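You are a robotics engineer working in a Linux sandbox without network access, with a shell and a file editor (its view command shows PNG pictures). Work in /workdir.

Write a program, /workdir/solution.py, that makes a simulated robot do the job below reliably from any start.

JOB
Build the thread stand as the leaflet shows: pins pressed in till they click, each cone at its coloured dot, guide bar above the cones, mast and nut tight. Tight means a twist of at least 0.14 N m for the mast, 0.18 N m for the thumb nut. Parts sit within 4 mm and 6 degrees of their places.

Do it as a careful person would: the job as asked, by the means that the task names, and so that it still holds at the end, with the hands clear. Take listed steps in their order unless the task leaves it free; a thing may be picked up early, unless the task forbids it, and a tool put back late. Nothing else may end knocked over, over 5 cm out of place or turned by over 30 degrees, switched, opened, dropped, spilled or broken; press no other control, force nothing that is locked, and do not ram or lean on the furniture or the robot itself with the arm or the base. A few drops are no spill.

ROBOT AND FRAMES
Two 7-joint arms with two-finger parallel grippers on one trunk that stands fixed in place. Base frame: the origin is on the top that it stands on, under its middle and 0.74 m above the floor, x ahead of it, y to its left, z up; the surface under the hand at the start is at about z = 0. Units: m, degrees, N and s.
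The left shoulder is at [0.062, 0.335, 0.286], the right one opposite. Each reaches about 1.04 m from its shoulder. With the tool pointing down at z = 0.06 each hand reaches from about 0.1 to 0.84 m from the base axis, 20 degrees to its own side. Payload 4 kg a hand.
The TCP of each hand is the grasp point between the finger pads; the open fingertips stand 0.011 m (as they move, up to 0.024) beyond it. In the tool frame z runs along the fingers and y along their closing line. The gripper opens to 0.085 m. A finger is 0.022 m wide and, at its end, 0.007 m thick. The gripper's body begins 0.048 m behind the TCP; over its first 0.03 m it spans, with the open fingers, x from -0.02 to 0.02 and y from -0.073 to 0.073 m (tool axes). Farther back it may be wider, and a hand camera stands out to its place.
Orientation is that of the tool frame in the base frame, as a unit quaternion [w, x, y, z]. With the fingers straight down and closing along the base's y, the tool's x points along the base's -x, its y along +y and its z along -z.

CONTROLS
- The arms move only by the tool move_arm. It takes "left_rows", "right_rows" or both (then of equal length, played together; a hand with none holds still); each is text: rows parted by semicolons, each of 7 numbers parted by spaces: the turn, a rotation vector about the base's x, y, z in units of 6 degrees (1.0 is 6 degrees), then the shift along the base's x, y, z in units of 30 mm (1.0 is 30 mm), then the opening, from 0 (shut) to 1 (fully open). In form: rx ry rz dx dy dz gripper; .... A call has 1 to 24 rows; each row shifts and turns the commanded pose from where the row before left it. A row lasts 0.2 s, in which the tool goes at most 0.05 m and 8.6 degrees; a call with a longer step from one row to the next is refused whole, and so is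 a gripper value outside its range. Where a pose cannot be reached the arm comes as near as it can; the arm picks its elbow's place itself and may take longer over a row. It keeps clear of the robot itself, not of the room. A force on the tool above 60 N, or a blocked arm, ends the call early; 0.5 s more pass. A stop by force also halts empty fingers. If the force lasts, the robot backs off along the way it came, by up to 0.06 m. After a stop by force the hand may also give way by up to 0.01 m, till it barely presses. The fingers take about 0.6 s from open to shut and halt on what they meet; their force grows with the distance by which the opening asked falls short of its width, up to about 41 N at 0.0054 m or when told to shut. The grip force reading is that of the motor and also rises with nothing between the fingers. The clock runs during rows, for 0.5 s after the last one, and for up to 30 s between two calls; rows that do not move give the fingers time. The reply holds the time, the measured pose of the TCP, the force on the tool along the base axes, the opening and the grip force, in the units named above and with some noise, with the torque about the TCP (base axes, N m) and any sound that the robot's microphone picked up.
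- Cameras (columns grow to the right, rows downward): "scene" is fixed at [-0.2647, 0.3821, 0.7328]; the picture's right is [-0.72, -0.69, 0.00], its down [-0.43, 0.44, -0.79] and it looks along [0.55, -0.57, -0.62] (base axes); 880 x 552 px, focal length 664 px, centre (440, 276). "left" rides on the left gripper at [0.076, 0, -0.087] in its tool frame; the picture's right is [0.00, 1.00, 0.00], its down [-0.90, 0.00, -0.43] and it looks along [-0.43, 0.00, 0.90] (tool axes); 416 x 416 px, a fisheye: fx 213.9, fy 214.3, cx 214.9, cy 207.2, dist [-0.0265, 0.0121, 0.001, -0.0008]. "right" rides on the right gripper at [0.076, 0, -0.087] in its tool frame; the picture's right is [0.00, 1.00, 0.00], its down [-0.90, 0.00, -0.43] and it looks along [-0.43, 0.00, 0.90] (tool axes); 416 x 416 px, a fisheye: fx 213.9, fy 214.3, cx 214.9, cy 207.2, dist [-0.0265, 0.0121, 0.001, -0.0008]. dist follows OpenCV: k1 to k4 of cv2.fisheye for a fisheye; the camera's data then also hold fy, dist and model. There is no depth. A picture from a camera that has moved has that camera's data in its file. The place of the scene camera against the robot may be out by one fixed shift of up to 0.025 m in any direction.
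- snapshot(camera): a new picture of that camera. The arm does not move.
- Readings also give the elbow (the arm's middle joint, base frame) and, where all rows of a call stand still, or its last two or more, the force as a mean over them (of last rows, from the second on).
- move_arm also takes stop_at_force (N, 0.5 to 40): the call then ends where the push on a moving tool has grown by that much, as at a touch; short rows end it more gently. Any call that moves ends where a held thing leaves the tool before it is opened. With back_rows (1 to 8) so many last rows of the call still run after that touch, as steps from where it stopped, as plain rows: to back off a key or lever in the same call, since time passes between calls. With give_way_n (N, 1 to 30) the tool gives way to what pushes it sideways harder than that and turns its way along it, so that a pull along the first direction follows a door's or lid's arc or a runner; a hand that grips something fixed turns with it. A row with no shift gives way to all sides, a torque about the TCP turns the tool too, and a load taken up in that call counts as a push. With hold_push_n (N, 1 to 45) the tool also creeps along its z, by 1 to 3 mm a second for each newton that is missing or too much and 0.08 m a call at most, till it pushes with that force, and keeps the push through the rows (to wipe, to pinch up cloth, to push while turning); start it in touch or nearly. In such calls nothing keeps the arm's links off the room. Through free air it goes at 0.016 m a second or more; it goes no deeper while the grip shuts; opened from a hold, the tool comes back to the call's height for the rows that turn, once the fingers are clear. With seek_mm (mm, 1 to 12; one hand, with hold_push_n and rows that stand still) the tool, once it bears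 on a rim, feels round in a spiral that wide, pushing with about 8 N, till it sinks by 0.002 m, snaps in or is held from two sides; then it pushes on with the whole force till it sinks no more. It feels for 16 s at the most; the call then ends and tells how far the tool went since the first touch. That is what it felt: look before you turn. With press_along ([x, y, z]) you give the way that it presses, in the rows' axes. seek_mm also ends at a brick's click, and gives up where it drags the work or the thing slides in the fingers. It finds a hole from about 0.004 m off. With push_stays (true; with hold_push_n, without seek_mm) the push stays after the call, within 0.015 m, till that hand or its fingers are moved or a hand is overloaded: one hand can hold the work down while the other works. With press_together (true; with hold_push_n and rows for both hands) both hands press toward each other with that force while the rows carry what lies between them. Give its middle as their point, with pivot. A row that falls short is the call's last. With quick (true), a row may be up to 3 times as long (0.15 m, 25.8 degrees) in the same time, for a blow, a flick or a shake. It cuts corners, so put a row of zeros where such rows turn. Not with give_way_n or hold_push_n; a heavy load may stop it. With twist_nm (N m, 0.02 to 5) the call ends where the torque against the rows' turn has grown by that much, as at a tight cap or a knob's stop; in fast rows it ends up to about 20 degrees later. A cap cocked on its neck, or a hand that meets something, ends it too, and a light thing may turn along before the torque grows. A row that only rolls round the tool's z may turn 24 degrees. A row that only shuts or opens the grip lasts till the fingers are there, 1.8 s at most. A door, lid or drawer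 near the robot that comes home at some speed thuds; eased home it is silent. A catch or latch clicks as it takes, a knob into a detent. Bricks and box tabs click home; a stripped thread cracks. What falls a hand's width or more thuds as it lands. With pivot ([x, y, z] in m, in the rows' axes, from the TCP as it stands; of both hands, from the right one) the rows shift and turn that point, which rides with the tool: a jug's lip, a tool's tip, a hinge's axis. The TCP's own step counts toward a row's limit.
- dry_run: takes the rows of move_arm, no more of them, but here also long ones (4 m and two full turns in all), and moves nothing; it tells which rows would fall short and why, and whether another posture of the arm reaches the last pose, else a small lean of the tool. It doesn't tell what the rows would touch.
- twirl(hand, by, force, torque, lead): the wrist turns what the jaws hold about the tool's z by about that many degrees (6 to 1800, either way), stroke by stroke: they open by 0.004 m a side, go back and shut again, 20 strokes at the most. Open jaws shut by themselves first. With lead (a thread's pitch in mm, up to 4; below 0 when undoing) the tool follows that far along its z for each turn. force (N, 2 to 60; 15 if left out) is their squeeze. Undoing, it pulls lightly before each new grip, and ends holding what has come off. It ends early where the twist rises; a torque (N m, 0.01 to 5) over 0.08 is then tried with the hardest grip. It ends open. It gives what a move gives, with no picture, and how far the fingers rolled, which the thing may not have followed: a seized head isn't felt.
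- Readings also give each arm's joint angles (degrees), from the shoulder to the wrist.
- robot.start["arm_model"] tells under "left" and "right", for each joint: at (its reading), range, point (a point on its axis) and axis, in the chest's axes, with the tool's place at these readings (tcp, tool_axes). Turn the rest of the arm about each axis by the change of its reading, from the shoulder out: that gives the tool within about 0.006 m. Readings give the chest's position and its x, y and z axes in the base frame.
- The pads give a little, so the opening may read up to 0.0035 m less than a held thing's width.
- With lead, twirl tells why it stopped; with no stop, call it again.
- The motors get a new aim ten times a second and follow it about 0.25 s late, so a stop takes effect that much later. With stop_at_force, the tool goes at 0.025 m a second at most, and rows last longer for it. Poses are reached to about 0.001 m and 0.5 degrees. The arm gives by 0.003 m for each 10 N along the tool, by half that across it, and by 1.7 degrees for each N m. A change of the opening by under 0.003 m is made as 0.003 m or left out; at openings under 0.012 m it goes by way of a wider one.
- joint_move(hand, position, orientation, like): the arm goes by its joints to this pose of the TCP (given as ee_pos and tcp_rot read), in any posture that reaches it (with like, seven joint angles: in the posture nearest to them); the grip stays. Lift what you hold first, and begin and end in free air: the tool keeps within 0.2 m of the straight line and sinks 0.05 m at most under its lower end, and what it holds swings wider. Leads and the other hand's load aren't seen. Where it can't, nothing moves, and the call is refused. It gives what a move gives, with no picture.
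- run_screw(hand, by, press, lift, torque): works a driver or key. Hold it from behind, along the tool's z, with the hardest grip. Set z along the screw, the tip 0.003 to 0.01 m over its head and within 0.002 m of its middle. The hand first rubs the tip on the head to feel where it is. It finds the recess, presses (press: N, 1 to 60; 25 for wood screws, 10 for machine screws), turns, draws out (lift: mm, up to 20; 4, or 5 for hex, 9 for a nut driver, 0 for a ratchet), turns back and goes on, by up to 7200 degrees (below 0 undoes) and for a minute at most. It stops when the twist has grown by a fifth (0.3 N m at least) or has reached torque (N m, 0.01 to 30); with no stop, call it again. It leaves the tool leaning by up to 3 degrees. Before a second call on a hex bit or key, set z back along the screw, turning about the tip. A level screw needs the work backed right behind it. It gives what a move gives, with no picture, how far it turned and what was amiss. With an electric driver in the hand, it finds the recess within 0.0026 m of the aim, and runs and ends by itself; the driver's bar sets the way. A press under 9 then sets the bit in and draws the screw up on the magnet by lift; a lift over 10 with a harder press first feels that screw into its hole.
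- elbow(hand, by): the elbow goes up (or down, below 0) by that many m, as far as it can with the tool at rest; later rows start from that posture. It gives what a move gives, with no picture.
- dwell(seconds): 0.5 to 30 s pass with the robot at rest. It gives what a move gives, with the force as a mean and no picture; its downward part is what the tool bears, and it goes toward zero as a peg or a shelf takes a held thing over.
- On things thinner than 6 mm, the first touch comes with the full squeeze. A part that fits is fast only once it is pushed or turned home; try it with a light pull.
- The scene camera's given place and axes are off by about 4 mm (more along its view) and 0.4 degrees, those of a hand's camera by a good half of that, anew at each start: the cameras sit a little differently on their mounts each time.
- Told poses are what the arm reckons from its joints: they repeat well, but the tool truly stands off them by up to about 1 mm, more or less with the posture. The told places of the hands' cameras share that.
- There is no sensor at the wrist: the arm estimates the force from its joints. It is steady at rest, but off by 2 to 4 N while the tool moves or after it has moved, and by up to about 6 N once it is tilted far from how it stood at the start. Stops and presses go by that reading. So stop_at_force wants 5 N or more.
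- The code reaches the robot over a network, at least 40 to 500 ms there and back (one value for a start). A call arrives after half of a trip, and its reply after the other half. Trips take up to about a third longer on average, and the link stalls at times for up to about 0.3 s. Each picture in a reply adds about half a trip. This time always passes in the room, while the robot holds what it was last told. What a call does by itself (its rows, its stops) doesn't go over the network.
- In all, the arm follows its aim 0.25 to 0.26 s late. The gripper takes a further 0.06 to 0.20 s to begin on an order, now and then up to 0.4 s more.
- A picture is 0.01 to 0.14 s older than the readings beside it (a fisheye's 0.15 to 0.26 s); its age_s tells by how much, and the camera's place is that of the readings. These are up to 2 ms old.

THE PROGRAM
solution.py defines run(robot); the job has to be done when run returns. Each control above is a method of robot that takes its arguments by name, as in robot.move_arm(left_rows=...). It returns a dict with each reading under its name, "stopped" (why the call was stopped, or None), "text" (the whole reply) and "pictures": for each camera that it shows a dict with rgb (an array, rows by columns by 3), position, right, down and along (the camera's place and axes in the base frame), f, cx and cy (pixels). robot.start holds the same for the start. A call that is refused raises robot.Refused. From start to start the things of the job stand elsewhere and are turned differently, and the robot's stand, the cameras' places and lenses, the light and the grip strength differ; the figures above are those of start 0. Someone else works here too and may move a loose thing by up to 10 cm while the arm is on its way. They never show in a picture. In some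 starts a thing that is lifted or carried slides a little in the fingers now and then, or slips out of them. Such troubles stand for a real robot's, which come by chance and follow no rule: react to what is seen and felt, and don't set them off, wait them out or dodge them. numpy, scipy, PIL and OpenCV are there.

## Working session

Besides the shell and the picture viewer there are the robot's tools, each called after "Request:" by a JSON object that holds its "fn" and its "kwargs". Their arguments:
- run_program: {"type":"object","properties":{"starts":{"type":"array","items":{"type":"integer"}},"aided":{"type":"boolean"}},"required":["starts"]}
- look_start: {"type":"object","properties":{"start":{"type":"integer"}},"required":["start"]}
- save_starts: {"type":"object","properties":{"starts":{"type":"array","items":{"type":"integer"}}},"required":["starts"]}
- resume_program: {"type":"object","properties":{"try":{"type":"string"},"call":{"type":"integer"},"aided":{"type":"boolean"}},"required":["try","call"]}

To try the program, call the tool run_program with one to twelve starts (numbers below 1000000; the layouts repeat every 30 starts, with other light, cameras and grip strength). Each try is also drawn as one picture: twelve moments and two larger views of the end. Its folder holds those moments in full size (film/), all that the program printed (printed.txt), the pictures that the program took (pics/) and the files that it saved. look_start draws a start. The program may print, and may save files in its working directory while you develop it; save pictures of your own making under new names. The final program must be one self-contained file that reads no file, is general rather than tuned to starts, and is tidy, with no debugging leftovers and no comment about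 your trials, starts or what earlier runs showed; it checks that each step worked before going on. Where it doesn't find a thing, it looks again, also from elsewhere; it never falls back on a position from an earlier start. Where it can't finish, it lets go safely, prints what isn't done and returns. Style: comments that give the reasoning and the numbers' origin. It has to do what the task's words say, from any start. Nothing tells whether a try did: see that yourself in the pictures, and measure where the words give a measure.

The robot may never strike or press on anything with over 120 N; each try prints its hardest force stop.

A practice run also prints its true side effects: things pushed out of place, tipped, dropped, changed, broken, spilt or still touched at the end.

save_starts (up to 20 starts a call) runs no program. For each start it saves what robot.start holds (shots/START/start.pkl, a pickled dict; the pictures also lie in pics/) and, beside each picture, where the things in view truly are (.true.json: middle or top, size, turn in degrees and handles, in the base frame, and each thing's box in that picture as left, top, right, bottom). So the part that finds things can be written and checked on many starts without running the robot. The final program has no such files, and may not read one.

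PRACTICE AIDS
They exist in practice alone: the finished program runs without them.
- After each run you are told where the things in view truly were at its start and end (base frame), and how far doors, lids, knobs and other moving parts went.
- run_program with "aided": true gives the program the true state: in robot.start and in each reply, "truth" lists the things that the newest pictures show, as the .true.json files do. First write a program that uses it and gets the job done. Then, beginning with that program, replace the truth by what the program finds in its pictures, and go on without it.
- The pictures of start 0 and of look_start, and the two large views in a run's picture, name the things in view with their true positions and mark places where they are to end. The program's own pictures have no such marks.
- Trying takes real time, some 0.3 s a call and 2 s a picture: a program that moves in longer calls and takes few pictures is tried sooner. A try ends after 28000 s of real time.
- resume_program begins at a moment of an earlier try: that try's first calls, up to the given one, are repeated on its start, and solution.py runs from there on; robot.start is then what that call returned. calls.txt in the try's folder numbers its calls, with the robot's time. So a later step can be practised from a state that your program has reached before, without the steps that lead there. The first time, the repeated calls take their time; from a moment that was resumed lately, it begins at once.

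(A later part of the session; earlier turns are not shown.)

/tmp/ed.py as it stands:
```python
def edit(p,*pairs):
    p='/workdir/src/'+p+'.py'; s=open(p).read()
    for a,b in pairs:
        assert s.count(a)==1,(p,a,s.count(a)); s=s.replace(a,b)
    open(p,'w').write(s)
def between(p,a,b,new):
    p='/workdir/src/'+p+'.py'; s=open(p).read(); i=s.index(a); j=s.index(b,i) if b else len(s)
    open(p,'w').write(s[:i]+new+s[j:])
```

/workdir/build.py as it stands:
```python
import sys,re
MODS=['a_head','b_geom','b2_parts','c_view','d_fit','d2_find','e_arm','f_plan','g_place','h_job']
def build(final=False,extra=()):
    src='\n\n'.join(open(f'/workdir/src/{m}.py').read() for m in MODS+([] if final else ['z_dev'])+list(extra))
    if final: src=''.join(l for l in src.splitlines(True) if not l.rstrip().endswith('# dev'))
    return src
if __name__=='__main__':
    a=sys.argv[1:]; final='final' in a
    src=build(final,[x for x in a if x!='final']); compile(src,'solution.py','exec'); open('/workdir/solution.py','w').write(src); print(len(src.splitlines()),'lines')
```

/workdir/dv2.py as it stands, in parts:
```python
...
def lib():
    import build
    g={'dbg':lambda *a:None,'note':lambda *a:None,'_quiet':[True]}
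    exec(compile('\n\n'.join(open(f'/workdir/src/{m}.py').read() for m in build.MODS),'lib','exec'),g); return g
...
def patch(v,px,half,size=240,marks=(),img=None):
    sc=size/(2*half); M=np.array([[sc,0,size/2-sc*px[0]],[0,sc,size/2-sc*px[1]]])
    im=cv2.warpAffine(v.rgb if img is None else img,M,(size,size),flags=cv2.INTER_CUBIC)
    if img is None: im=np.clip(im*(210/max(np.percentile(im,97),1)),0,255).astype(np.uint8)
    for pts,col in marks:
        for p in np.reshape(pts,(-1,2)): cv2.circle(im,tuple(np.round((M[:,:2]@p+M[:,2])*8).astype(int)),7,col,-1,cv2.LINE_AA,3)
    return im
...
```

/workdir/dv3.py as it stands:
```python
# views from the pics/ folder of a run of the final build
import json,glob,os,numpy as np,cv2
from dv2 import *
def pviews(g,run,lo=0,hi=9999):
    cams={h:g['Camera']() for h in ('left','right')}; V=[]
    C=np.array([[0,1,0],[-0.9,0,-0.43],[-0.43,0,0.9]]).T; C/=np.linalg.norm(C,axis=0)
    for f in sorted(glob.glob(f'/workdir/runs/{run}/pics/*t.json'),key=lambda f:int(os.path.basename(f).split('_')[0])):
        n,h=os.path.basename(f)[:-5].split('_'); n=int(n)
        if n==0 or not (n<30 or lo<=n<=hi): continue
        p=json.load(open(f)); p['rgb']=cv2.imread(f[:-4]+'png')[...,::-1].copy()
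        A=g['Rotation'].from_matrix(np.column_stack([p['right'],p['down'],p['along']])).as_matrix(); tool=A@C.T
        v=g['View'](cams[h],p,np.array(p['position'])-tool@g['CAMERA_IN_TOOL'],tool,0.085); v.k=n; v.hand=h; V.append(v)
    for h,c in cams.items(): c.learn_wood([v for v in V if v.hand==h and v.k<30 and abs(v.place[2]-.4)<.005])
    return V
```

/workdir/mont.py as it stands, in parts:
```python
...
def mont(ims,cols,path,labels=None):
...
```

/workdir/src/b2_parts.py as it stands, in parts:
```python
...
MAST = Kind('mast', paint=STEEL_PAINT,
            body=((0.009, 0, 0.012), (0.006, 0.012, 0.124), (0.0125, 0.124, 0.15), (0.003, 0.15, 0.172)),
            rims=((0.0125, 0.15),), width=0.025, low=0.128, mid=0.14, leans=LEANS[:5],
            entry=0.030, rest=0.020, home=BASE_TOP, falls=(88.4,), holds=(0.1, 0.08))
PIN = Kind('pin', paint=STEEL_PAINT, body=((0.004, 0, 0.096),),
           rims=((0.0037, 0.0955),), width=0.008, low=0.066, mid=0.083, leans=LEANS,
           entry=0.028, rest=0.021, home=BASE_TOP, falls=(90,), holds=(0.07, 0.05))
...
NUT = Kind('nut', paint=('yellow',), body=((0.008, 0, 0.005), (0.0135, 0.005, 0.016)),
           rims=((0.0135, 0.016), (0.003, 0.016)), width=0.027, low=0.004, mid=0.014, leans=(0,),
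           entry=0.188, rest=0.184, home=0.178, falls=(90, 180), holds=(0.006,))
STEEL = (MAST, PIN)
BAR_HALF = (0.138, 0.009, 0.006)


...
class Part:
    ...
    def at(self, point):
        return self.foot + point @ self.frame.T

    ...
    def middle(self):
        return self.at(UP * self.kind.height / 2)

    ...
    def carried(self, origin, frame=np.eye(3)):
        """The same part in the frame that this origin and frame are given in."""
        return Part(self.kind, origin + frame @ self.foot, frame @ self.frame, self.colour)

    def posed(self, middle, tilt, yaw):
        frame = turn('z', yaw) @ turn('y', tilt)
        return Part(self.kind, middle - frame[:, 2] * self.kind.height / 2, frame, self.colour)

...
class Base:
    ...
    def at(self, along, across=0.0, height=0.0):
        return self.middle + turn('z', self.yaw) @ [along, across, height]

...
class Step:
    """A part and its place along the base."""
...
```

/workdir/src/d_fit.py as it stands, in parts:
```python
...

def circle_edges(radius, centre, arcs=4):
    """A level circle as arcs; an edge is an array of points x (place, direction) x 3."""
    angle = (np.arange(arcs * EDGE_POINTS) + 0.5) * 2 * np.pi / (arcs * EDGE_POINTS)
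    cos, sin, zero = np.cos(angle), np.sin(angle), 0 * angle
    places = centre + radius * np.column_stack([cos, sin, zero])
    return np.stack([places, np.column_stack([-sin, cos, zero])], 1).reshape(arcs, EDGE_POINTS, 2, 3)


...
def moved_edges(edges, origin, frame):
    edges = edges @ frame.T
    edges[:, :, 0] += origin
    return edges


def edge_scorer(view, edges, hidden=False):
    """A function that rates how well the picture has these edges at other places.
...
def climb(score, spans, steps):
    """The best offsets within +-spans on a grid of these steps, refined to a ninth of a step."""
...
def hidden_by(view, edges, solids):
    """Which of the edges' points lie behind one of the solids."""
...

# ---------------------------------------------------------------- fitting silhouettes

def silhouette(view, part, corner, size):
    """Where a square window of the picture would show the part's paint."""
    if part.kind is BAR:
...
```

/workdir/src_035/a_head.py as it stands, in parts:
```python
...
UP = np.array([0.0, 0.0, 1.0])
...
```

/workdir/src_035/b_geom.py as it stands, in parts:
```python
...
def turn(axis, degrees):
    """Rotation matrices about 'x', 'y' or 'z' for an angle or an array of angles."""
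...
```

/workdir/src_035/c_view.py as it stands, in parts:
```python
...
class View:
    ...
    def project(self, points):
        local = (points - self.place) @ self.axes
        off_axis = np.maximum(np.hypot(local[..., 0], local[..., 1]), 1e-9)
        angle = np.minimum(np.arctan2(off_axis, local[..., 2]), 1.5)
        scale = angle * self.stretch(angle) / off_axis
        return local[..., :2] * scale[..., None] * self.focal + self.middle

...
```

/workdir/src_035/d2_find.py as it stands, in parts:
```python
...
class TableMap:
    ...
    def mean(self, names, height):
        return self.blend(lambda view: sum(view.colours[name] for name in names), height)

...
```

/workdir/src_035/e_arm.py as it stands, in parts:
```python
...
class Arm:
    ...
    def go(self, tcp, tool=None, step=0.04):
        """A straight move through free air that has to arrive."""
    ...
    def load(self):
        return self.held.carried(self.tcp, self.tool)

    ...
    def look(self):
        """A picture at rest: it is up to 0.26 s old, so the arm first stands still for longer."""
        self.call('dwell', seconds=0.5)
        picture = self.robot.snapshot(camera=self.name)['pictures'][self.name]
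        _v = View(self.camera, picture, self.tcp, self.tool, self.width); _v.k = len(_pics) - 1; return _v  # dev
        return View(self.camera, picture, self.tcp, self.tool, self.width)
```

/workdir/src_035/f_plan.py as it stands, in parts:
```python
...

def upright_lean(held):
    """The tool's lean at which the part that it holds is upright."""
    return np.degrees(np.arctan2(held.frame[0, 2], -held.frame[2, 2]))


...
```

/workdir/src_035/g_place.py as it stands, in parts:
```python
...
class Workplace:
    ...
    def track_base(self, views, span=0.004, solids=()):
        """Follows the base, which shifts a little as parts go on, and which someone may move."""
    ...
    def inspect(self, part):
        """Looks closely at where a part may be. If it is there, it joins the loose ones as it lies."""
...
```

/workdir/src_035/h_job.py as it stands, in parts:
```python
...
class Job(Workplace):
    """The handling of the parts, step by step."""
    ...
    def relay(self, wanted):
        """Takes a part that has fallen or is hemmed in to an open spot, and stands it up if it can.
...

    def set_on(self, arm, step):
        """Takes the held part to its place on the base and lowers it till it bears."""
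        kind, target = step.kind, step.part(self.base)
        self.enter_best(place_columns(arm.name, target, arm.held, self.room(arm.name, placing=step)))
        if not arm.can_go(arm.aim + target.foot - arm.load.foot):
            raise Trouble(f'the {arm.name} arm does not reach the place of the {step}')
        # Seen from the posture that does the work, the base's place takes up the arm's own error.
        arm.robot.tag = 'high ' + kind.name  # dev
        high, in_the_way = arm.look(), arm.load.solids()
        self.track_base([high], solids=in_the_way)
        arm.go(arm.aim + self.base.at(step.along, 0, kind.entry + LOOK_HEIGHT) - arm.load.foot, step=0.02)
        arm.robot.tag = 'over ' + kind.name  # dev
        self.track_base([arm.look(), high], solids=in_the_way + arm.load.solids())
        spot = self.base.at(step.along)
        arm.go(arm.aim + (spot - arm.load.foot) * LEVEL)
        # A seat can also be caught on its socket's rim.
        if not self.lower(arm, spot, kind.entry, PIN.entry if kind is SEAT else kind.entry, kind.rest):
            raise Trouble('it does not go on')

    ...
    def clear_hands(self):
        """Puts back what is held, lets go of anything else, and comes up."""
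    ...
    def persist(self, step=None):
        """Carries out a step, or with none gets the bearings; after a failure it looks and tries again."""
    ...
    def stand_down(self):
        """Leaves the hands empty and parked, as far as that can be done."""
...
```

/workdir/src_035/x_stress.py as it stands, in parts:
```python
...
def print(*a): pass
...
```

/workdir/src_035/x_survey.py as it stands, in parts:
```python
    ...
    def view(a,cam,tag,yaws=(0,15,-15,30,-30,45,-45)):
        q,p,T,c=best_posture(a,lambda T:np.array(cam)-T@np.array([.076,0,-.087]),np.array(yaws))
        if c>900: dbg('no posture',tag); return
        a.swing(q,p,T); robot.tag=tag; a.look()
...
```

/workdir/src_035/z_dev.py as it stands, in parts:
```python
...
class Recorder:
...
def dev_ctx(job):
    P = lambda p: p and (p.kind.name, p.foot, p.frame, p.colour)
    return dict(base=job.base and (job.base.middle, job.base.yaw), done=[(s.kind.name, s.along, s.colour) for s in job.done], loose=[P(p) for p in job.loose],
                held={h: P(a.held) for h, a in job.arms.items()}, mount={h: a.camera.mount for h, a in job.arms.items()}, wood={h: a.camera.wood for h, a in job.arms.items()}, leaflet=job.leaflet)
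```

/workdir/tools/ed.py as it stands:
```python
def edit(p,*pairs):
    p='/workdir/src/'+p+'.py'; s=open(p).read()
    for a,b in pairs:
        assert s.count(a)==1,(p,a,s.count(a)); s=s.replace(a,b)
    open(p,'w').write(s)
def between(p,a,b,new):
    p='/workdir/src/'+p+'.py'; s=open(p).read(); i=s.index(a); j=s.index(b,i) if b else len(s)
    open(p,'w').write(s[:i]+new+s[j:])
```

```bash
cd /workdir && cp src_035/d_fit.py src/d_fit.py && python3 - <<'E'
import sys; sys.path.insert(0,'/tmp')
from ed import *
edit('d_fit',('''

# ---------------------------------------------------------------- fitting silhouettes
''','''

def fit_mast_hold(view, mast):
    """How far the mast, given in the tool's frame, has slid down between the pads, and how far it has tipped."""
    rims = moved_edges(np.concatenate([circle_edges(radius, height * UP) for radius, height in MAST_RIMS]),
                       mast.foot, mast.frame)

    def fit_near(slide):
        down = -mast.frame[:, 2]
        edges = moved_edges(rims, view.tcp + view.tool @ down * slide, view.tool)
        solids = mast.carried(slide * down).carried(view.tcp, view.tool).solids()
        scorer = edge_scorer(view, edges, hidden_by(view, edges, solids))

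        def score(trials):
            points = rims[:, :, 0] + (slide + trials[:, 0, None, None, None]) * down
            return scorer(view.tcp + points @ turn('y', -trials[:, 1])[:, None] @ view.tool.T)
        (more, tip), best = climb(score, [0.003, 8], [0.0006, 0.4])
        return best, slide + more, tip
    # What the fingers hide changes as it slides, so the knob's length is searched in stages.
    dbg('hold', np.round(max(map(fit_near, (0, 0.006, 0.012, 0.018))), 4))  # dev
    return max(map(fit_near, (0, 0.006, 0.012, 0.018)))[1:]


# ---------------------------------------------------------------- fitting silhouettes
'''))
edit('b2_parts',("STEEL = (MAST, PIN)\n","STEEL = (MAST, PIN)\nMAST_RIMS = ((0.009, 0.013), (0.0125, 0.1215), *MAST.rims)      # its foot and knob, as seen in the hand\n"))
E
cat > /tmp/h2.py <<'E'
import sys; sys.path.insert(0,'/workdir')
from dv3 import *
import time
g=lib(); D=pickle.load(open('/tmp/holds.pkl','rb')); msg=[]; g['dbg']=lambda *a:msg.append(a[1]); ims=[];lab=[]
for d in D:
    if d['views'][1][3]<.02: continue
    cam=g['Camera'](); cam.mount=d['mount']; cam.wood=d['wood']
    V=[g['View'](cam,*v) for v in d['views']]; held=g['Part'](g['MAST'],*d['held']); R=[g['fit_mast_hold'](v,held) for v in V]; v=V[1]
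    new=held.carried(-R[1][0]*held.frame[:,2]).carried(0,g['turn']('y',R[1][1]))
    print(d['run'][9:],d['k'],'lean',round(g['upright_lean'](held)),'pecks',d['n'],' | '.join(f'{s*1000:5.1f} {t:5.1f} {m[0]:.2f}' for (s,t),m in zip(R,msg[-2:])),'  last',' '.join(f'{float(x):.1f}' for x in d['last'].split()))
    def pts(h):
        p=h.carried(v.tcp,v.tool); return v.project(p.at(np.concatenate([g['circle_edges'](r,e*g['UP'],2) for r,e in g['MAST_RIMS']])[:,:,0]))
    if abs(R[1][0])>.003 or abs(R[1][1])>1:
        ims.append(patch(v,pts(held).mean((0,1)),60,300,[(pts(new),(0,255,0))])); lab.append(f"{d['run'][9:]} {d['k']}")
mont(ims[:12],4,'v/a.png',lab)
E
python3 /tmp/h2.py
```

```text
61 26 lean 0 pecks 1   3.5   1.1 0.33 |   3.5   0.2 0.36   last -0.1 -0.0 23.5
62 36 lean 0 pecks 1   0.9   0.2 0.39 |   1.4   0.2 0.39   last 0.0 0.9 20.3
63 26 lean 0 pecks 1   4.9  -0.6 0.39 |   4.5  -0.4 0.39   last -1.0 -0.2 24.7
67 36 lean 0 pecks 1   0.1   0.9 0.42 |   0.1   0.9 0.41   last -0.1 0.1 20.1
68 36 lean 0 pecks 1   0.5  -0.0 0.40 |   0.0   0.0 0.36   last -0.8 -0.6 20.2
70 62 lean 0 pecks 3   1.4  -0.4 0.32 |   5.5  -2.9 0.30   last -2.7 3.0 20.6
74 26 lean 0 pecks 0  -0.2  -0.3 0.42 |  -1.0  -0.2 0.38   last 
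78 39 lean 12 pecks 1   0.5   0.6 0.37 |   0.1   0.2 0.33   last -0.2 0.5 20.5
79 39 lean 0 pecks 3  -0.1  -1.8 0.52 |   0.3  -1.9 0.51   last -0.0 0.0 16.1
79 54 lean 0 pecks 1   1.5  -2.0 0.31 |   0.3   1.2 0.35   last -0.5 -0.1 20.1
103 26 lean 12 pecks 1  -1.1  -0.5 0.41 |  -2.3  -0.4 0.37   last -0.7 -0.5 20.1
112 26 lean 12 pecks 1   0.7  -0.6 0.32 |  -0.7  -0.3 0.34   last -0.7 -0.0 20.2
118 26 lean 0 pecks 1   0.6   0.1 0.42 |   0.5  -0.1 0.40   last -0.4 0.3 20.2
87 26 lean 0 pecks 1   1.1  -1.9 0.33 |   0.1   1.2 0.34   last 0.5 -0.1 20.0
92 26 lean 0 pecks 1   1.3  -1.8 0.37 |   1.2  -0.2 0.38   last -0.3 0.9 20.2
93 26 lean 0 pecks 1  -0.9  -0.0 0.45 |  -0.5  -0.0 0.43   last -1.4 0.3 20.4
94 26 lean 0 pecks 1  -0.5  -0.4 0.41 |  -0.4  -0.4 0.40   last 0.5 -0.3 20.3
98 26 lean 12 pecks 1  -2.6   0.1 0.36 |  -2.3   0.4 0.35   last -1.0 0.2 20.0
137 39 lean 0 pecks 1  -1.5   1.7 0.45 |  -1.5   0.3 0.43   last -2.0 0.8 15.6
137 51 lean 0 pecks 1  -0.1   0.6 0.42 |   0.3   0.0 0.35   last -1.4 0.1 20.1
141 26 lean 0 pecks 3   0.8  -0.4 0.41 |   0.0   0.6 0.39   last 0.0 0.1 20.2
144 26 lean 0 pecks 1   0.9  -0.2 0.40 |   0.3  -0.4 0.41   last 0.0 0.2 20.3
146 26 lean 0 pecks 1   0.9  -1.0 0.37 |   0.5  -0.7 0.37   last -0.4 0.8 20.0
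149 26 lean 0 pecks 3  17.5   1.2 0.34 |  17.0   1.7 0.32   last -1.8 -1.5 20.4
45 26 lean 12 pecks 1  -0.9   0.8 0.37 |  -2.1  -0.5 0.35   last 0.1 -0.0 20.0
52 26 lean 12 pecks 1   0.0  -0.1 0.34 |  -1.1  -0.4 0.32   last -1.2 0.4 20.2
53 26 lean 0 pecks 1   0.8   0.0 0.36 |   1.0  -0.1 0.39   last 0.1 0.2 20.2
60 26 lean 0 pecks 1   1.1  -0.3 0.45 |   1.1  -0.3 0.39   last 0.1 0.8 20.1
122 137 lean 0 pecks -1  17.5  -1.2 0.34 |  16.9  -1.3 0.36   last 
122 276 lean 0 pecks -1   0.1  -4.8 0.36 |   0.1  -5.1 0.41   last 
```

View /workdir/v/a.png

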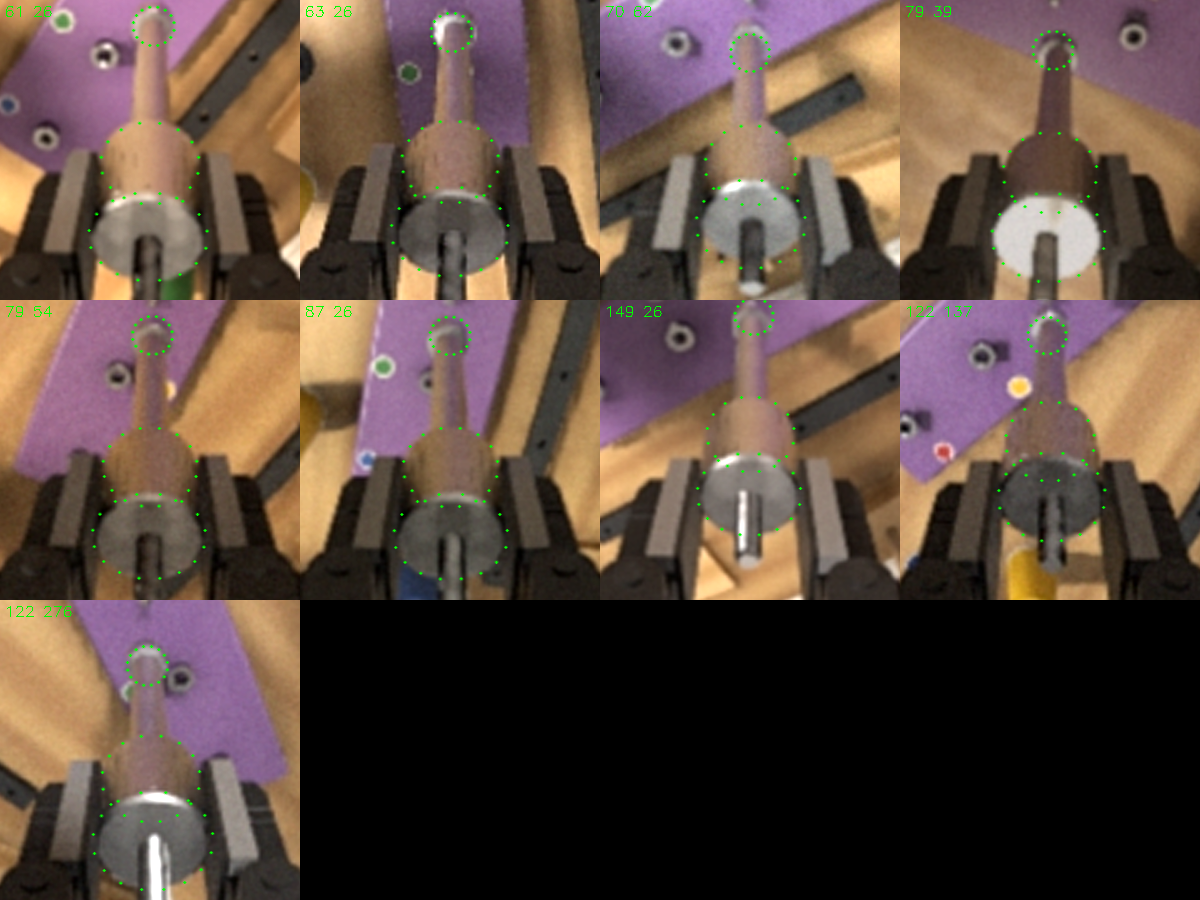

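```bash
cd /workdir && python3 - <<'E'
import sys; sys.path.insert(0,'/tmp')
from ed import *
edit('h_job',('''    def set_on(self, arm, step):
''','''    def correct_hold(self, arm, view):
        """Makes up for a mast that has slid or tipped in the fingers, which hold it 0.14 m from its foot.

        The picture is good to 2 mm and 2 degrees; what is not clearly more is left to the touch.
        """
        slide, tip = fit_mast_hold(view, arm.held)
        arm.held = arm.held.carried(-max(0.0, slide - 0.002) * arm.held.frame[:, 2])
        if abs(tip) > 3:
            arm.held = arm.held.carried(0, turn('y', tip))
            arm.go(arm.aim, arm.aim_tool @ turn('y', -tip))

    def set_on(self, arm, step):
'''),
('''        self.track_base([arm.look(), high], solids=in_the_way + arm.load.solids())
''','''        low = arm.look()
        self.track_base([low, high], solids=in_the_way + arm.load.solids())
        if kind is MAST and arm.width > MAST.width - 0.005:      # by its knob; a fallen one is held by its shaft
            self.correct_hold(arm, low)
'''))
E
cat > src/x_nut.py <<'E'
def run(robot):
    robot = Recorder(robot); job = Job(robot); _ctx.append(lambda: dev_ctx(job))
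    REV = replace(NUT, body=((0.0135, 0, 0.011), (0.008, 0.011, 0.016)), holds=(0.004,))
    globals()['ATTEMPTS'] = 4
    try:
        job.persist(); job.persist(job.steps[0]); print('mast on')
    except Trouble as t: print(t); return job.stand_down()
    job.step = Step(NUT); job.attempt = 0
    nut = lambda: next((p for p in job.loose if p.kind.name == 'nut'), None)
    last = nut()
    for kind in (REV, NUT):
        p = nut()
        if p is None: break
        job.loose.remove(p); job.loose.append(Part(kind, p.foot).posed(p.middle, 180 - p.tilt, p.yaw + 180))
        for i in range(5):
            p = nut(); print('over' if kind is REV else 'back', p and (p.middle.round(3), round(p.tilt)))
            if p and not p.fallen: break
            try:
                if p: last = p; job.relay(p)
                else: job.inspect(last)
            except job.failures as f:
                print(f); last = getattr(f, 'lost', None) or last; job.clear_hands()
    job.stand_down()
E
python3 build.py x_nut
```

```text
2557 lines
```

Request:
{"fn": "run_program", "kwargs": {"starts": [122,149,117,120], "aided": true}}

```text
start 122: the program ran to its end; ended at 872 s after 290 calls; force stops 0; side effects: none; picture: runs/036_start122/film.png
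truly, at the start (base frame, m): thread stand base middle [0.213, 0.018, 0.015], turned 64.0 degrees; cone seat middle [0.236, 0.251, 0.007], turned -97.0 degrees; thread cone middle [0.253, -0.409, 0.031], turned -120.0 degrees; spool cap middle [0.467, 0.329, 0.008], turned -134.0 degrees; cone seat middle [0.332, 0.236, 0.007], turned 143.0 degrees; thread cone middle [0.286, -0.188, 0.031], turned -112.0 degrees; spool cap middle [0.422, 0.249, 0.008], turned 20.0 degrees; cone seat middle [0.328, 0.315, 0.007], turned 26.0 degrees; thread cone middle [0.42, -0.27, 0.031], turned 125.0 degrees; spool cap middle [0.166, 0.37, 0.008], turned -9.0 degrees; cone seat middle [0.09, 0.234, 0.007], turned -16.0 degrees; thread cone middle [0.21, -0.227, 0.031], turned -15.0 degrees; spool cap middle [0.365, 0.158, 0.008], turned 54.0 degrees; guide bar middle [0.382, -0.088, 0.006], turned -89.0 degrees; mast middle [0.448, -0.157, 0.098], turned 173.0 degrees; spool pin middle [0.439, 0.153, 0.053], turned -167.0 degrees
truly, at the end (base frame, m): thread stand base middle [0.213, 0.018, 0.015], turned 64.0 degrees; cone seat middle [0.236, 0.251, 0.007], turned -97.0 degrees; thread cone middle [0.253, -0.409, 0.031], turned -120.0 degrees; spool cap middle [0.467, 0.329, 0.008], turned -134.0 degrees; cone seat middle [0.332, 0.236, 0.007], turned 143.0 degrees; thread cone middle [0.286, -0.188, 0.031], turned -112.0 degrees; spool cap middle [0.422, 0.249, 0.008], turned 20.0 degrees; cone seat middle [0.328, 0.315, 0.007], turned 26.0 degrees; thread cone middle [0.42, -0.27, 0.031], turned 125.0 degrees; spool cap middle [0.166, 0.37, 0.008], turned -9.0 degrees; cone seat middle [0.09, 0.234, 0.007], turned -16.0 degrees; thread cone middle [0.21, -0.227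, 0.031], turned -15.0 degrees; spool cap middle [0.365, 0.158, 0.008], turned 54.0 degrees; guide bar middle [0.382, -0.088, 0.006], turned -89.0 degrees; mast middle [0.213, 0.018, 0.102], turned -146.0 degrees; spool pin middle [0.439, 0.153, 0.053], turned -167.0 degrees
mast on
over (array([0.484, 0.23 , 0.008]), 180)
over (array([ 0.369, -0.349,  0.013]), 90)
over (array([ 0.188, -0.324,  0.008]), 0)
back (array([ 0.188, -0.324,  0.008]), 180)
the fingers did not close on the nut
back None
back (array([ 0.178, -0.327,  0.008]), 180)
back (array([ 0.37 , -0.347,  0.014]), 90)
back (array([ 0.37 , -0.352,  0.008]), 0)

start 149: the program ran to its end; ended at 616 s after 203 calls; force stops 0; side effects: none; picture: runs/036_start149/film.png
truly, at the start (base frame, m): thread stand base middle [0.281, -0.195, 0.015], turned -92.0 degrees; cone seat middle [0.244, 0.05, 0.007], turned 19.0 degrees; thread cone middle [0.288, -0.598, 0.031], turned 106.0 degrees; spool cap middle [0.456, 0.056, 0.008], turned 133.0 degrees; cone seat middle [0.277, 0.129, 0.007], turned -41.0 degrees; thread cone middle [0.181, -0.411, 0.031], turned -31.0 degrees; spool cap middle [0.14, 0.097, 0.008], turned 127.0 degrees; cone seat middle [0.105, -0.018, 0.007], turned 136.0 degrees; thread cone middle [0.391, -0.466, 0.031], turned 10.0 degrees; spool cap middle [0.378, 0.032, 0.008], turned 95.0 degrees; cone seat middle [0.154, -0.174, 0.007], turned -165.0 degrees; thread cone middle [0.302, -0.431, 0.031], turned 29.0 degrees; spool cap middle [0.398, -0.077, 0.008], turned -76.0 degrees; guide bar middle [0.378, -0.272, 0.006], turned -90.0 degrees; mast middle [0.447, -0.371, 0.098], turned 178.0 degrees; spool pin middle [0.468, -0.053, 0.053], turned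 -175.0 degrees
truly, at the end (base frame, m): thread stand base middle [0.281, -0.195, 0.015], turned -92.0 degrees; cone seat middle [0.244, 0.05, 0.007], turned 19.0 degrees; thread cone middle [0.288, -0.598, 0.031], turned 106.0 degrees; spool cap middle [0.456, 0.056, 0.008], turned 133.0 degrees; cone seat middle [0.277, 0.129, 0.007], turned -41.0 degrees; thread cone middle [0.181, -0.411, 0.031], turned -31.0 degrees; spool cap middle [0.14, 0.097, 0.008], turned 127.0 degrees; cone seat middle [0.105, -0.018, 0.007], turned 136.0 degrees; thread cone middle [0.391, -0.466, 0.031], turned 10.0 degrees; spool cap middle [0.378, 0.032, 0.008], turned 95.0 degrees; cone seat middle [0.154, -0.174, 0.007], turned -165.0 degrees; thread cone middle [0.302, -0.431, 0.031], turned 29.0 degrees; spool cap middle [0.398, -0.077, 0.008], turned -76.0 degrees; guide bar middle [0.378, -0.272, 0.006], turned -90.0 degrees; mast middle [0.281, -0.195, 0.102], turned -110.0 degrees; spool pin middle [0.468, -0.053, 0.053], turned -175.0 degrees
mast on
over (array([0.366, 0.108, 0.008]), 180)
the part slipped out of the fingers
over None
over None
over None
over None

start 117: the program ran to its end; ended at 820 s after 275 calls; force stops 0; side effects: none; picture: runs/036_start117/film.png
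truly, at the start (base frame, m): thread stand base middle [0.248, -0.017, 0.015], turned -91.0 degrees; cone seat middle [0.347, 0.16, 0.007], turned -92.0 degrees; thread cone middle [0.393, -0.476, 0.031], turned -168.0 degrees; spool cap middle [0.186, 0.234, 0.008], turned -117.0 degrees; cone seat middle [0.146, 0.356, 0.007], turned 87.0 degrees; thread cone middle [0.158, -0.119, 0.031], turned -80.0 degrees; spool cap middle [0.076, -0.055, 0.008], turned -37.0 degrees; cone seat middle [0.084, 0.054, 0.007], turned -14.0 degrees; thread cone middle [0.299, -0.317, 0.031], turned -101.0 degrees; spool cap middle [0.339, 0.093, 0.008], turned -20.0 degrees; cone seat middle [0.353, 0.26, 0.007], turned -138.0 degrees; thread cone middle [0.266, -0.24, 0.031], turned -45.0 degrees; spool cap middle [0.47, 0.274, 0.008], turned 132.0 degrees; guide bar middle [0.33, -0.106, 0.006], turned -91.0 degrees; mast middle [0.405, -0.224, 0.098], turned -177.0 degrees; spool pin middle [0.426, 0.048, 0.053], turned 175.0 degrees
truly, at the end (base frame, m): thread stand base middle [0.248, -0.018, 0.015], turned -91.0 degrees; cone seat middle [0.347, 0.16, 0.007], turned -92.0 degrees; thread cone middle [0.393, -0.476, 0.031], turned -168.0 degrees; spool cap middle [0.186, 0.234, 0.008], turned -117.0 degrees; cone seat middle [0.146, 0.356, 0.007], turned 87.0 degrees; thread cone middle [0.158, -0.119, 0.031], turned -80.0 degrees; spool cap middle [0.076, -0.055, 0.008], turned -37.0 degrees; cone seat middle [0.084, 0.054, 0.007], turned -14.0 degrees; thread cone middle [0.299, -0.317, 0.031], turned -101.0 degrees; spool cap middle [0.339, 0.093, 0.008], turned -20.0 degrees; cone seat middle [0.353, 0.26, 0.007], turned -138.0 degrees; thread cone middle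 [0.266, -0.24, 0.031], turned -45.0 degrees; spool cap middle [0.47, 0.274, 0.008], turned 132.0 degrees; guide bar middle [0.33, -0.106, 0.006], turned -91.0 degrees; mast middle [0.248, -0.018, 0.102], turned -130.0 degrees; spool pin middle [0.426, 0.048, 0.053], turned 175.0 degrees
mast on
over (array([0.408, 0.17 , 0.008]), 180)
over (array([ 0.317, -0.405,  0.014]), 90)
over (array([0.124, 0.157, 0.008]), 0)
back (array([0.124, 0.157, 0.008]), 180)
the fingers did not close on the nut
back None
back None
back None
back None

start 120: the program ran to its end; ended at 1220 s after 466 calls; force stops 0; side effects: none; picture: runs/036_start120/film.png
truly, at the start (base frame, m): thread stand base middle [0.245, -0.135, 0.015], turned -90.0 degrees; cone seat middle [0.364, 0.034, 0.007], turned 3.0 degrees; thread cone middle [0.368, -0.571, 0.031], turned 122.0 degrees; spool cap middle [0.162, -0.007, 0.008], turned -55.0 degrees; cone seat middle [0.362, 0.188, 0.007], turned 100.0 degrees; thread cone middle [0.186, -0.42, 0.031], turned -45.0 degrees; spool cap middle [0.072, -0.099, 0.008], turned 70.0 degrees; cone seat middle [0.253, 0.136, 0.007], turned -102.0 degrees; thread cone middle [0.371, -0.415, 0.031], turned -117.0 degrees; spool cap middle [0.429, 0.19, 0.008], turned -54.0 degrees; cone seat middle [0.14, 0.082, 0.007], turned -57.0 degrees; thread cone middle [0.279, -0.483, 0.031], turned -69.0 degrees; spool cap middle [0.121, -0.186, 0.008], turned 146.0 degrees; guide bar middle [0.328, -0.205, 0.006], turned -91.0 degrees; mast middle [0.409, -0.285, 0.098], turned 164.0 degrees; spool pin middle [0.413, -0.036, 0.053], turned -178.0 degrees
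truly, at the end (base frame, m): thread stand base middle [0.245, -0.135, 0.015], turned -90.0 degrees; cone seat middle [0.364, 0.034, 0.007], turned 3.0 degrees; thread cone middle [0.368, -0.571, 0.031], turned 122.0 degrees; spool cap middle [0.162, -0.007, 0.008], turned -55.0 degrees; cone seat middle [0.362, 0.188, 0.007], turned 100.0 degrees; thread cone middle [0.186, -0.42, 0.031], turned -45.0 degrees; spool cap middle [0.072, -0.099, 0.008], turned 70.0 degrees; cone seat middle [0.253, 0.136, 0.007], turned -102.0 degrees; thread cone middle [0.371, -0.415, 0.031], turned -117.0 degrees; spool cap middle [0.429, 0.19, 0.008], turned -54.0 degrees; cone seat middle [0.14, 0.082, 0.007], turned -57.0 degrees; thread cone middle [0.279, -0.483, 0.031], turned -69.0 degrees; spool cap middle [0.121, -0.186, 0.008], turned 146.0 degrees; guide bar middle [0.328, -0.205, 0.006], turned -91.0 degrees; mast middle [0.245, -0.135, 0.102], turned -123.0 degrees; spool pin middle [0.413, -0.036, 0.053], turned -178.0 degrees
mast on
over (array([0.356, 0.094, 0.008]), 180)
over (array([0.147, 0.204, 0.013]), 90)
over (array([0.15 , 0.204, 0.014]), 90)
over (array([0.15 , 0.204, 0.014]), 90)
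over (array([0.151, 0.204, 0.014]), 90)
back (array([0.153, 0.204, 0.008]), 180)
back (array([0.145, 0.206, 0.013]), 90)
back (array([0.15 , 0.205, 0.013]), 90)
back (array([0.15 , 0.204, 0.014]), 90)
back (array([0.15 , 0.204, 0.014]), 90)
```

```bash
cd /workdir && cp tools/solution_033.py solution.py; for s in 122 149 117 120; do echo "== $s"; grep -E "^(hold|touch|slide|early|note relay|note down|note inspect|width nut|pose nut|TROUBLE)" runs/036_start$s/log.txt | cut -c1-140; done; sed -n 130,215p src/f_plan.py
```

```text
== 122
hold [ 0.4026  0.0013 -0.2222]
touch mast [ 0.3719 -0.6133 20.3999] [ 0.3 -0.4  0.6] False
note relay nut 288 right lean -40 65 upright 140 to [ 0.3769 -0.3733  0.2427]
width nut 26.0 27.0
note down -0.0016 75 [0.1 1.6 0. ]
pose nut [(0, 0, 7, 0.52), (90, 109, 0, 0.8), (180, 0, 0, 0.49)]
note inspect nut 0.8003549 [ 0.3688 -0.3493  0.0135] 90 109
note relay nut 86 left lean -30 60 upright 60 to [ 0.2043 -0.3214  0.2416]
width nut 26.0 27.0
note down 0.009 0 [ 0.1  3.4 -0.9]
pose nut [(0, 0, 0, 0.7), (90, 100, 0, 0.51), (180, 0, 0, 0.68)]
note inspect nut 0.6992087 [ 0.1883 -0.3245  0.008 ] 0 0
note relay nut 276 left lean 60 -45 upright -120 to [0.1912 0.186  0.2526]
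width nut 0.0 27.0
pose nut [(0, 0, 0, 0.67), (90, 167, 0, 0.5), (180, 0, 0, 0.71)]
note inspect nut 0.71277094 [ 0.1781 -0.3267  0.008 ] 180 0
note relay nut 298 right lean -40 65 upright 140 to [ 0.377  -0.3737  0.243 ]
width nut 26.0 27.0
note down -0.0004 75 [ 2.   0.8 -1. ]
pose nut [(0, 0, 0, 0.57), (90, 108, 0, 0.81), (180, 0, 7, 0.56)]
note inspect nut 0.8101857 [ 0.3702 -0.3474  0.0135] 90 108
note relay nut 106 right lean -30 60 upright 60 to [ 0.3746 -0.3663  0.2416]
width nut 26.0 27.0
note down 0.007 0 [ 0.5 -0.1  0.1]
pose nut [(0, 0, 0, 0.73), (90, -13, 0, 0.51), (180, 0, 0, 0.58)]
note inspect nut 0.7340119 [ 0.3699 -0.3521  0.008 ] 0 0
== 149
hold [3.692e-01 1.000e-04 3.111e-01]
touch mast [5.00000e-04 2.28000e-01 2.01002e+01] [0.6 0.1 2.6] False
note relay nut 273 right lean -40 65 upright 140 to [0.2053 0.2791 0.2427]
width nut 27.5 27.0
pose nut [(0, 0, 0, 0.0), (90, -1, 0, 0.0), (180, 0, 0, 0.0)]
pose nut [(0, 0, 0, 0.0), (90, 2, 0, 0.0), (180, 0, 0, 0.0)]
note inspect nut 0.0007692911 [0.1901 0.2552 0.0135] 90 2
pose nut [(0, 0, 0, 0.0), (90, -8, 0, 0.0), (180, 0, 0, 0.0)]
pose nut [(0, 0, 0, 0.0), (90, 64, 0, 0.0), (180, 0, 0, 0.0)]
note inspect nut 0.00014215981 [0.1888 0.3043 0.0135] 90 64
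pose nut [(0, 0, 0, 0.0), (90, 23, 0, 0.0), (180, 0, 0, 0.0)]
pose nut [(0, 0, 0, 0.0), (90, -7, 0, 0.0), (180, 0, 0, 0.0)]
note inspect nut 0.0006524161 [0.1912 0.2945 0.0135] 90 -7
pose nut [(0, 0, 0, 0.0), (90, 142, 0, 0.0), (180, 0, 0, 0.0)]
note inspect nut 0.00014171425 [0.1885 0.283  0.0135] 90 142
== 117
hold [ 0.3351  0.0019 -1.8222]
touch mast [ 0.0343  0.3732 20.3013] [1.2 0.  2.3] False
note relay nut 288 right lean -40 65 upright 140 to [ 0.3091 -0.4293  0.2427]
width nut 26.1 27.0
note down -0.0013 75 [-0.7  0.5  4.8]
pose nut [(0, 0, 6, 0.54), (90, 72, 0, 0.78), (180, 0, 0, 0.54)]
note inspect nut 0.7806425 [ 0.3169 -0.4049  0.0135] 90 72
note relay nut 80 left lean -30 60 upright 60 to [0.1383 0.1606 0.2416]
width nut 26.1 27.0
note down 0.0089 0 [ 1.6 -0.7 -0.8]
pose nut [(0, 0, 0, 0.85), (90, -75, 0, 0.45), (180, 0, 0, 0.56)]
note inspect nut 0.8523734 [0.1235 0.1569 0.008 ] 0 0
note relay nut 297 right lean 60 -45 upright -120 to [ 0.2252 -0.4085  0.2526]
width nut 0.0 27.0
pose nut [(0, 0, 0, 0.0), (90, -175, 0, 0.0), (180, 0, 0, 0.0)]
note inspect nut 4.619837e-05 [0.1213 0.1495 0.0135] 90 -175
pose nut [(0, 0, 62, 0.09), (90, 161, 50, 0.1), (180, 0, 59, 0.09)]
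pose nut [(0, 0, 48, 0.1), (90, 89, 31, 0.15), (180, 0, 44, 0.11)]
note inspect nut 0.14842047 [0.0966 0.1884 0.0442] 90 89
pose nut [(0, 0, 0, 0.0), (90, -121, 58, 0.13), (180, 0, 0, 0.0)]
pose nut [(0, 0, 48, 0.11), (90, -13, 49, 0.14), (180, 0, 51, 0.11)]
note inspect nut 0.13738264 [0.0915 0.168  0.0624] 90 -13
pose nut [(0, 0, 0, 0.0), (90, 115, 0, 0.0), (180, 0, 0, 0.0)]
pose nut [(0, 0, 0, 0.0), (90, -10, 0, 0.0), (180, 0, 0, 0.0)]
note inspect nut 0.00019910937 [0.1526 0.1664 0.0135] 90 -10
== 120
hold [ 3.707e-01 -8.000e-04  1.200e+00]
touch mast [-0.0879 -0.3496 20.2001] [0.8 0.1 0.8] False
note relay nut 291 right lean -40 65 upright 140 to [0.1724 0.204  0.2427]
width nut 26.0 27.0
note down -0.0007 75 [-2.1 -1.2  0.8]
pose nut [(0, 0, 7, 0.55), (90, 178, 0, 0.8), (180, 0, 0, 0.54)]
note inspect nut 0.8022912 [0.1472 0.2043 0.0135] 90 178
note relay nut 294 right lean 10 10 upright 100 to [0.1565 0.204  0.2478]
width nut 26.0 27.0
note down 0.0001 90 [ 3.1 -0.8  0.6]
pose nut [(0, 0, 6, 0.56), (90, 179, 0, 0.8), (180, 0, 0, 0.56)]
note inspect nut 0.79976517 [0.15   0.2044 0.0135] 90 179
note relay nut 293 right lean -10 -10 upright -100 to [0.1565 0.204  0.2478]
width nut 26.0 27.0
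note down 0.0001 90 [ 1.8 -0.2  1. ]
pose nut [(0, 0, 7, 0.55), (90, 178, 0, 0.8), (180, 0, 0, 0.53)]
note inspect nut 0.80488586 [0.1501 0.2042 0.0135] 90 178
note relay nut 292 right lean 10 10 upright 100 to [0.1565 0.204  0.2478]
width nut 26.0 27.0
note down 0.0001 90 [0.2 0.3 2.7]
pose nut [(0, 0, 7, 0.56), (90, -178, 0, 0.81), (180, 0, 0, 0.55)]
note inspect nut 0.80560344 [0.1507 0.2044 0.0135] 90 -178
note relay nut 217 right lean -10 65 upright 80 to [0.1642 0.204  0.2402]
width nut 25.5 27.0
note down 0.0074 15 [-0.6 -0.2  0.6]
pose nut [(0, 0, 0, 0.85), (90, 60, 0, 0.52), (180, 0, 0, 0.68)]
note inspect nut 0.8538363 [0.1528 0.204  0.008 ] 0 0
note relay nut 300 right lean -40 65 upright 140 to [0.1728 0.204  0.243 ]
width nut 26.5 27.0
note down 0.001 75 [-3.4  0.5 -0.5]
pose nut [(0, 0, 0, 0.57), (90, 177, 0, 0.83), (180, 0, 5, 0.57)]
note inspect nut 0.83385295 [0.1454 0.2064 0.0135] 90 177
note relay nut 295 right lean 10 10 upright 100 to [0.1545 0.204  0.2478]
width nut 26.0 27.0
note down 0.0001 90 [1.  0.2 2.7]
pose nut [(0, 0, 0, 0.57), (90, -179, 0, 0.82), (180, 0, 6, 0.58)]
note inspect nut 0.8154691 [0.1499 0.2048 0.0135] 90 -179
note relay nut 294 right lean 10 10 upright 100 to [0.1545 0.204  0.2478]
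width nut 26.0 27.0
note down 0.0 90 [0.5 1.  2.1]
pose nut [(0, 0, 0, 0.51), (90, 178, 0, 0.8), (180, 0, 8, 0.55)]
note inspect nut 0.7951791 [0.15   0.2039 0.0135] 90 178
note relay nut 298 right lean -10 -10 upright -100 to [0.1545 0.204  0.2478]
width nut 26.0 27.0
note down 0.0 90 [ 0.4 -1.   0.4]
pose nut [(0, 0, 0, 0.51), (90, 178, 0, 0.84), (180, 0, 7, 0.55)]
note inspect nut 0.83576363 [0.15   0.2044 0.0135] 90 178
note relay nut 292 right lean 10 10 upright 100 to [0.1545 0.204  0.2478]
width nut 25.5 27.0
note down 0.0001 90 [0.3 0.3 0.7]
pose nut [(0, 0, 0, 0.52), (90, 179, 0, 0.84), (180, 0, 7, 0.56)]
note inspect nut 0.8381483 [0.1505 0.2045 0.0135] 90 179

def hand_cost(balls, tcps, tools, room):
    centres, radii = placed(balls, tcps, tools), balls[:, 3]
    behind_fingers = balls[:, 2] < -0.03
    return (crowding(clearance(centres, radii, room.firm), 0.0, 0.02)
            + crowding(clearance(centres, radii, room.vague), -0.01, 0.02)
            + crowding((centres[..., 2] - radii)[..., behind_fingers].min(-1), 0.004, 0.014))


def link_gap(hand, joints, balls, room):
    """How far the links stay from the room, and the hand from its own upper arm."""
    elbow, _, tcp, tool = forward(hand, joints)
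    upper = (elbow - shoulder(hand))[..., None, :]
    balls = balls[balls[:, 3] > 0.015]
    offsets = placed(balls, tcp, tool) - shoulder(hand)
    along = np.clip((offsets * upper).sum(-1, keepdims=True) / UPPER_ARM ** 2, 0.2, 1)
    own = (norm(offsets - along * upper) - balls[:, 3] - 0.045).min(-1)
    return np.minimum(own, clearance(*link_balls(hand, joints), [TABLE, *room.firm, *room.vague]))


@dataclass(eq=False)
class Column:
    """A posture in which an arm goes straight down from the top to its work, and up again."""
    hand: str
    top: np.ndarray
    tool: np.ndarray
    joints: np.ndarray
    cost: float


def columns(hand, tcps, tools, rises, balls, room, extra_cost=0.0):
    """All workable columns over these poses of the TCP; rises are the least and the wanted height."""
    least, wanted = rises[0], max(rises)
    heights = np.union1d(np.linspace(0, least, 2 + int(least / 0.025)),
                         np.linspace(least, wanted, 2 + int((wanted - least) / 0.04)))
    path = tcps[:, None] + heights[:, None] * UP
    cost = hand_cost(balls, path, tools[:, None], room)
    extra_cost = np.broadcast_to(extra_cost, len(tcps))
    workable = np.flatnonzero(cost[:, heights <= least].max(1) + extra_cost < np.inf)
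    pose, swivel, flip = (grid.ravel() for grid in np.meshgrid(workable, SWIVELS, [0, 1]))
    joints = inverse(hand, path[pose], tools[pose, None], swivel[:, None], flip[:, None])
    # A jump between neighbouring heights is a joint that would have to pass its end or a singularity.
    jump = np.abs(np.diff(joints, axis=1, prepend=joints[:, :1])).max(-1) > 25
    cost = (cost[pose] + crowding(joint_margin(hand, joints), 3, 20) + crowding(np.abs(joints[..., 5]), 8, 25)
            + np.where(jump, np.inf, 0))
    kept = np.flatnonzero(cost[:, heights <= least].max(1) < np.inf)
    if len(kept):
        cost[kept] += crowding(link_gap(hand, joints[kept], balls, room), 0.0, 0.05)
    # A column costs as much as its worst height, and more the lower it ends.
    cost = np.maximum.accumulate(cost, 1) + np.where(heights < least, np.inf, 500 * (wanted - heights))
    top = cost.argmin(1)
    cost = cost.min(1) + extra_cost[pose] + 0.8 * abs(swivel) + 15 * flip
    return [Column(hand, path[pose[i], top[i]], tools[pose[i]], joints[i, top[i]], cost[i])
            for i in np.flatnonzero(cost < np.inf)]


def view_columns(hand, place, yaw, room, extra_cost=0.0):
    """Poses that have the camera at this place, with the tool upright and at about this yaw."""
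    turned = np.arange(-90, 91, 15)
    tools = tool_frame(yaw + turned)
    return columns(hand, place - tools @ CAMERA_IN_TOOL, tools, (0, 0), hand_balls(FULL_OPENING), room,
                   extra_cost + 0.6 * abs(turned))


def pick_columns(hand, part, grip, room):
    tools = tool_frame(grip.yaws, grip.lean)
    rises = (0.09, TRAVEL_HEIGHT - part.span[0])
    return columns(hand, part.middle - tools @ grip.held.middle, tools, rises, grip.open_hand, room)


def place_columns(hand, target, held, room):
    """The fingers open only at the bottom; on the way up they close again, to pass the mast."""
    kind = target.kind
    tools = tool_frame(target.yaw + (np.array([0, 180]) if kind is BAR else YAWS), upright_lean(held))
    tcps = target.foot - tools @ held.foot - (PIN_SLIDE if kind is PIN else 0) * UP
    opened = tcps[:, None] + np.linspace(0, headroom(held, tools[0]), 3)[:, None] * UP
    open_hand = hand_balls(kind.width + 2 * FINGER_ROOM, kind.width)
    opening_cost = 0.5 * hand_cost(open_hand, opened, tools[:, None], room).max(1)
    rises = (kind.entry + LOOK_HEIGHT - kind.home, TRAVEL_HEIGHT - kind.home)
    return columns(hand, tcps, tools, rises, hand_balls(kind.width), room, opening_cost)


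def rest_columns(hand, grip, lean, spots, room, roll=0.0):
    """Columns that set the held part on the table at one of the spots, with the tool at this lean and roll."""
    tools = np.repeat(turn('z', YAWS[::3]) @ turn('x', roll) @ tool_frame(0, lean), len(spots), 0)
    height = -min(grip.held.carried(0, tools[0]).span[0], lowest_tip(grip.width, tools[0]))
```

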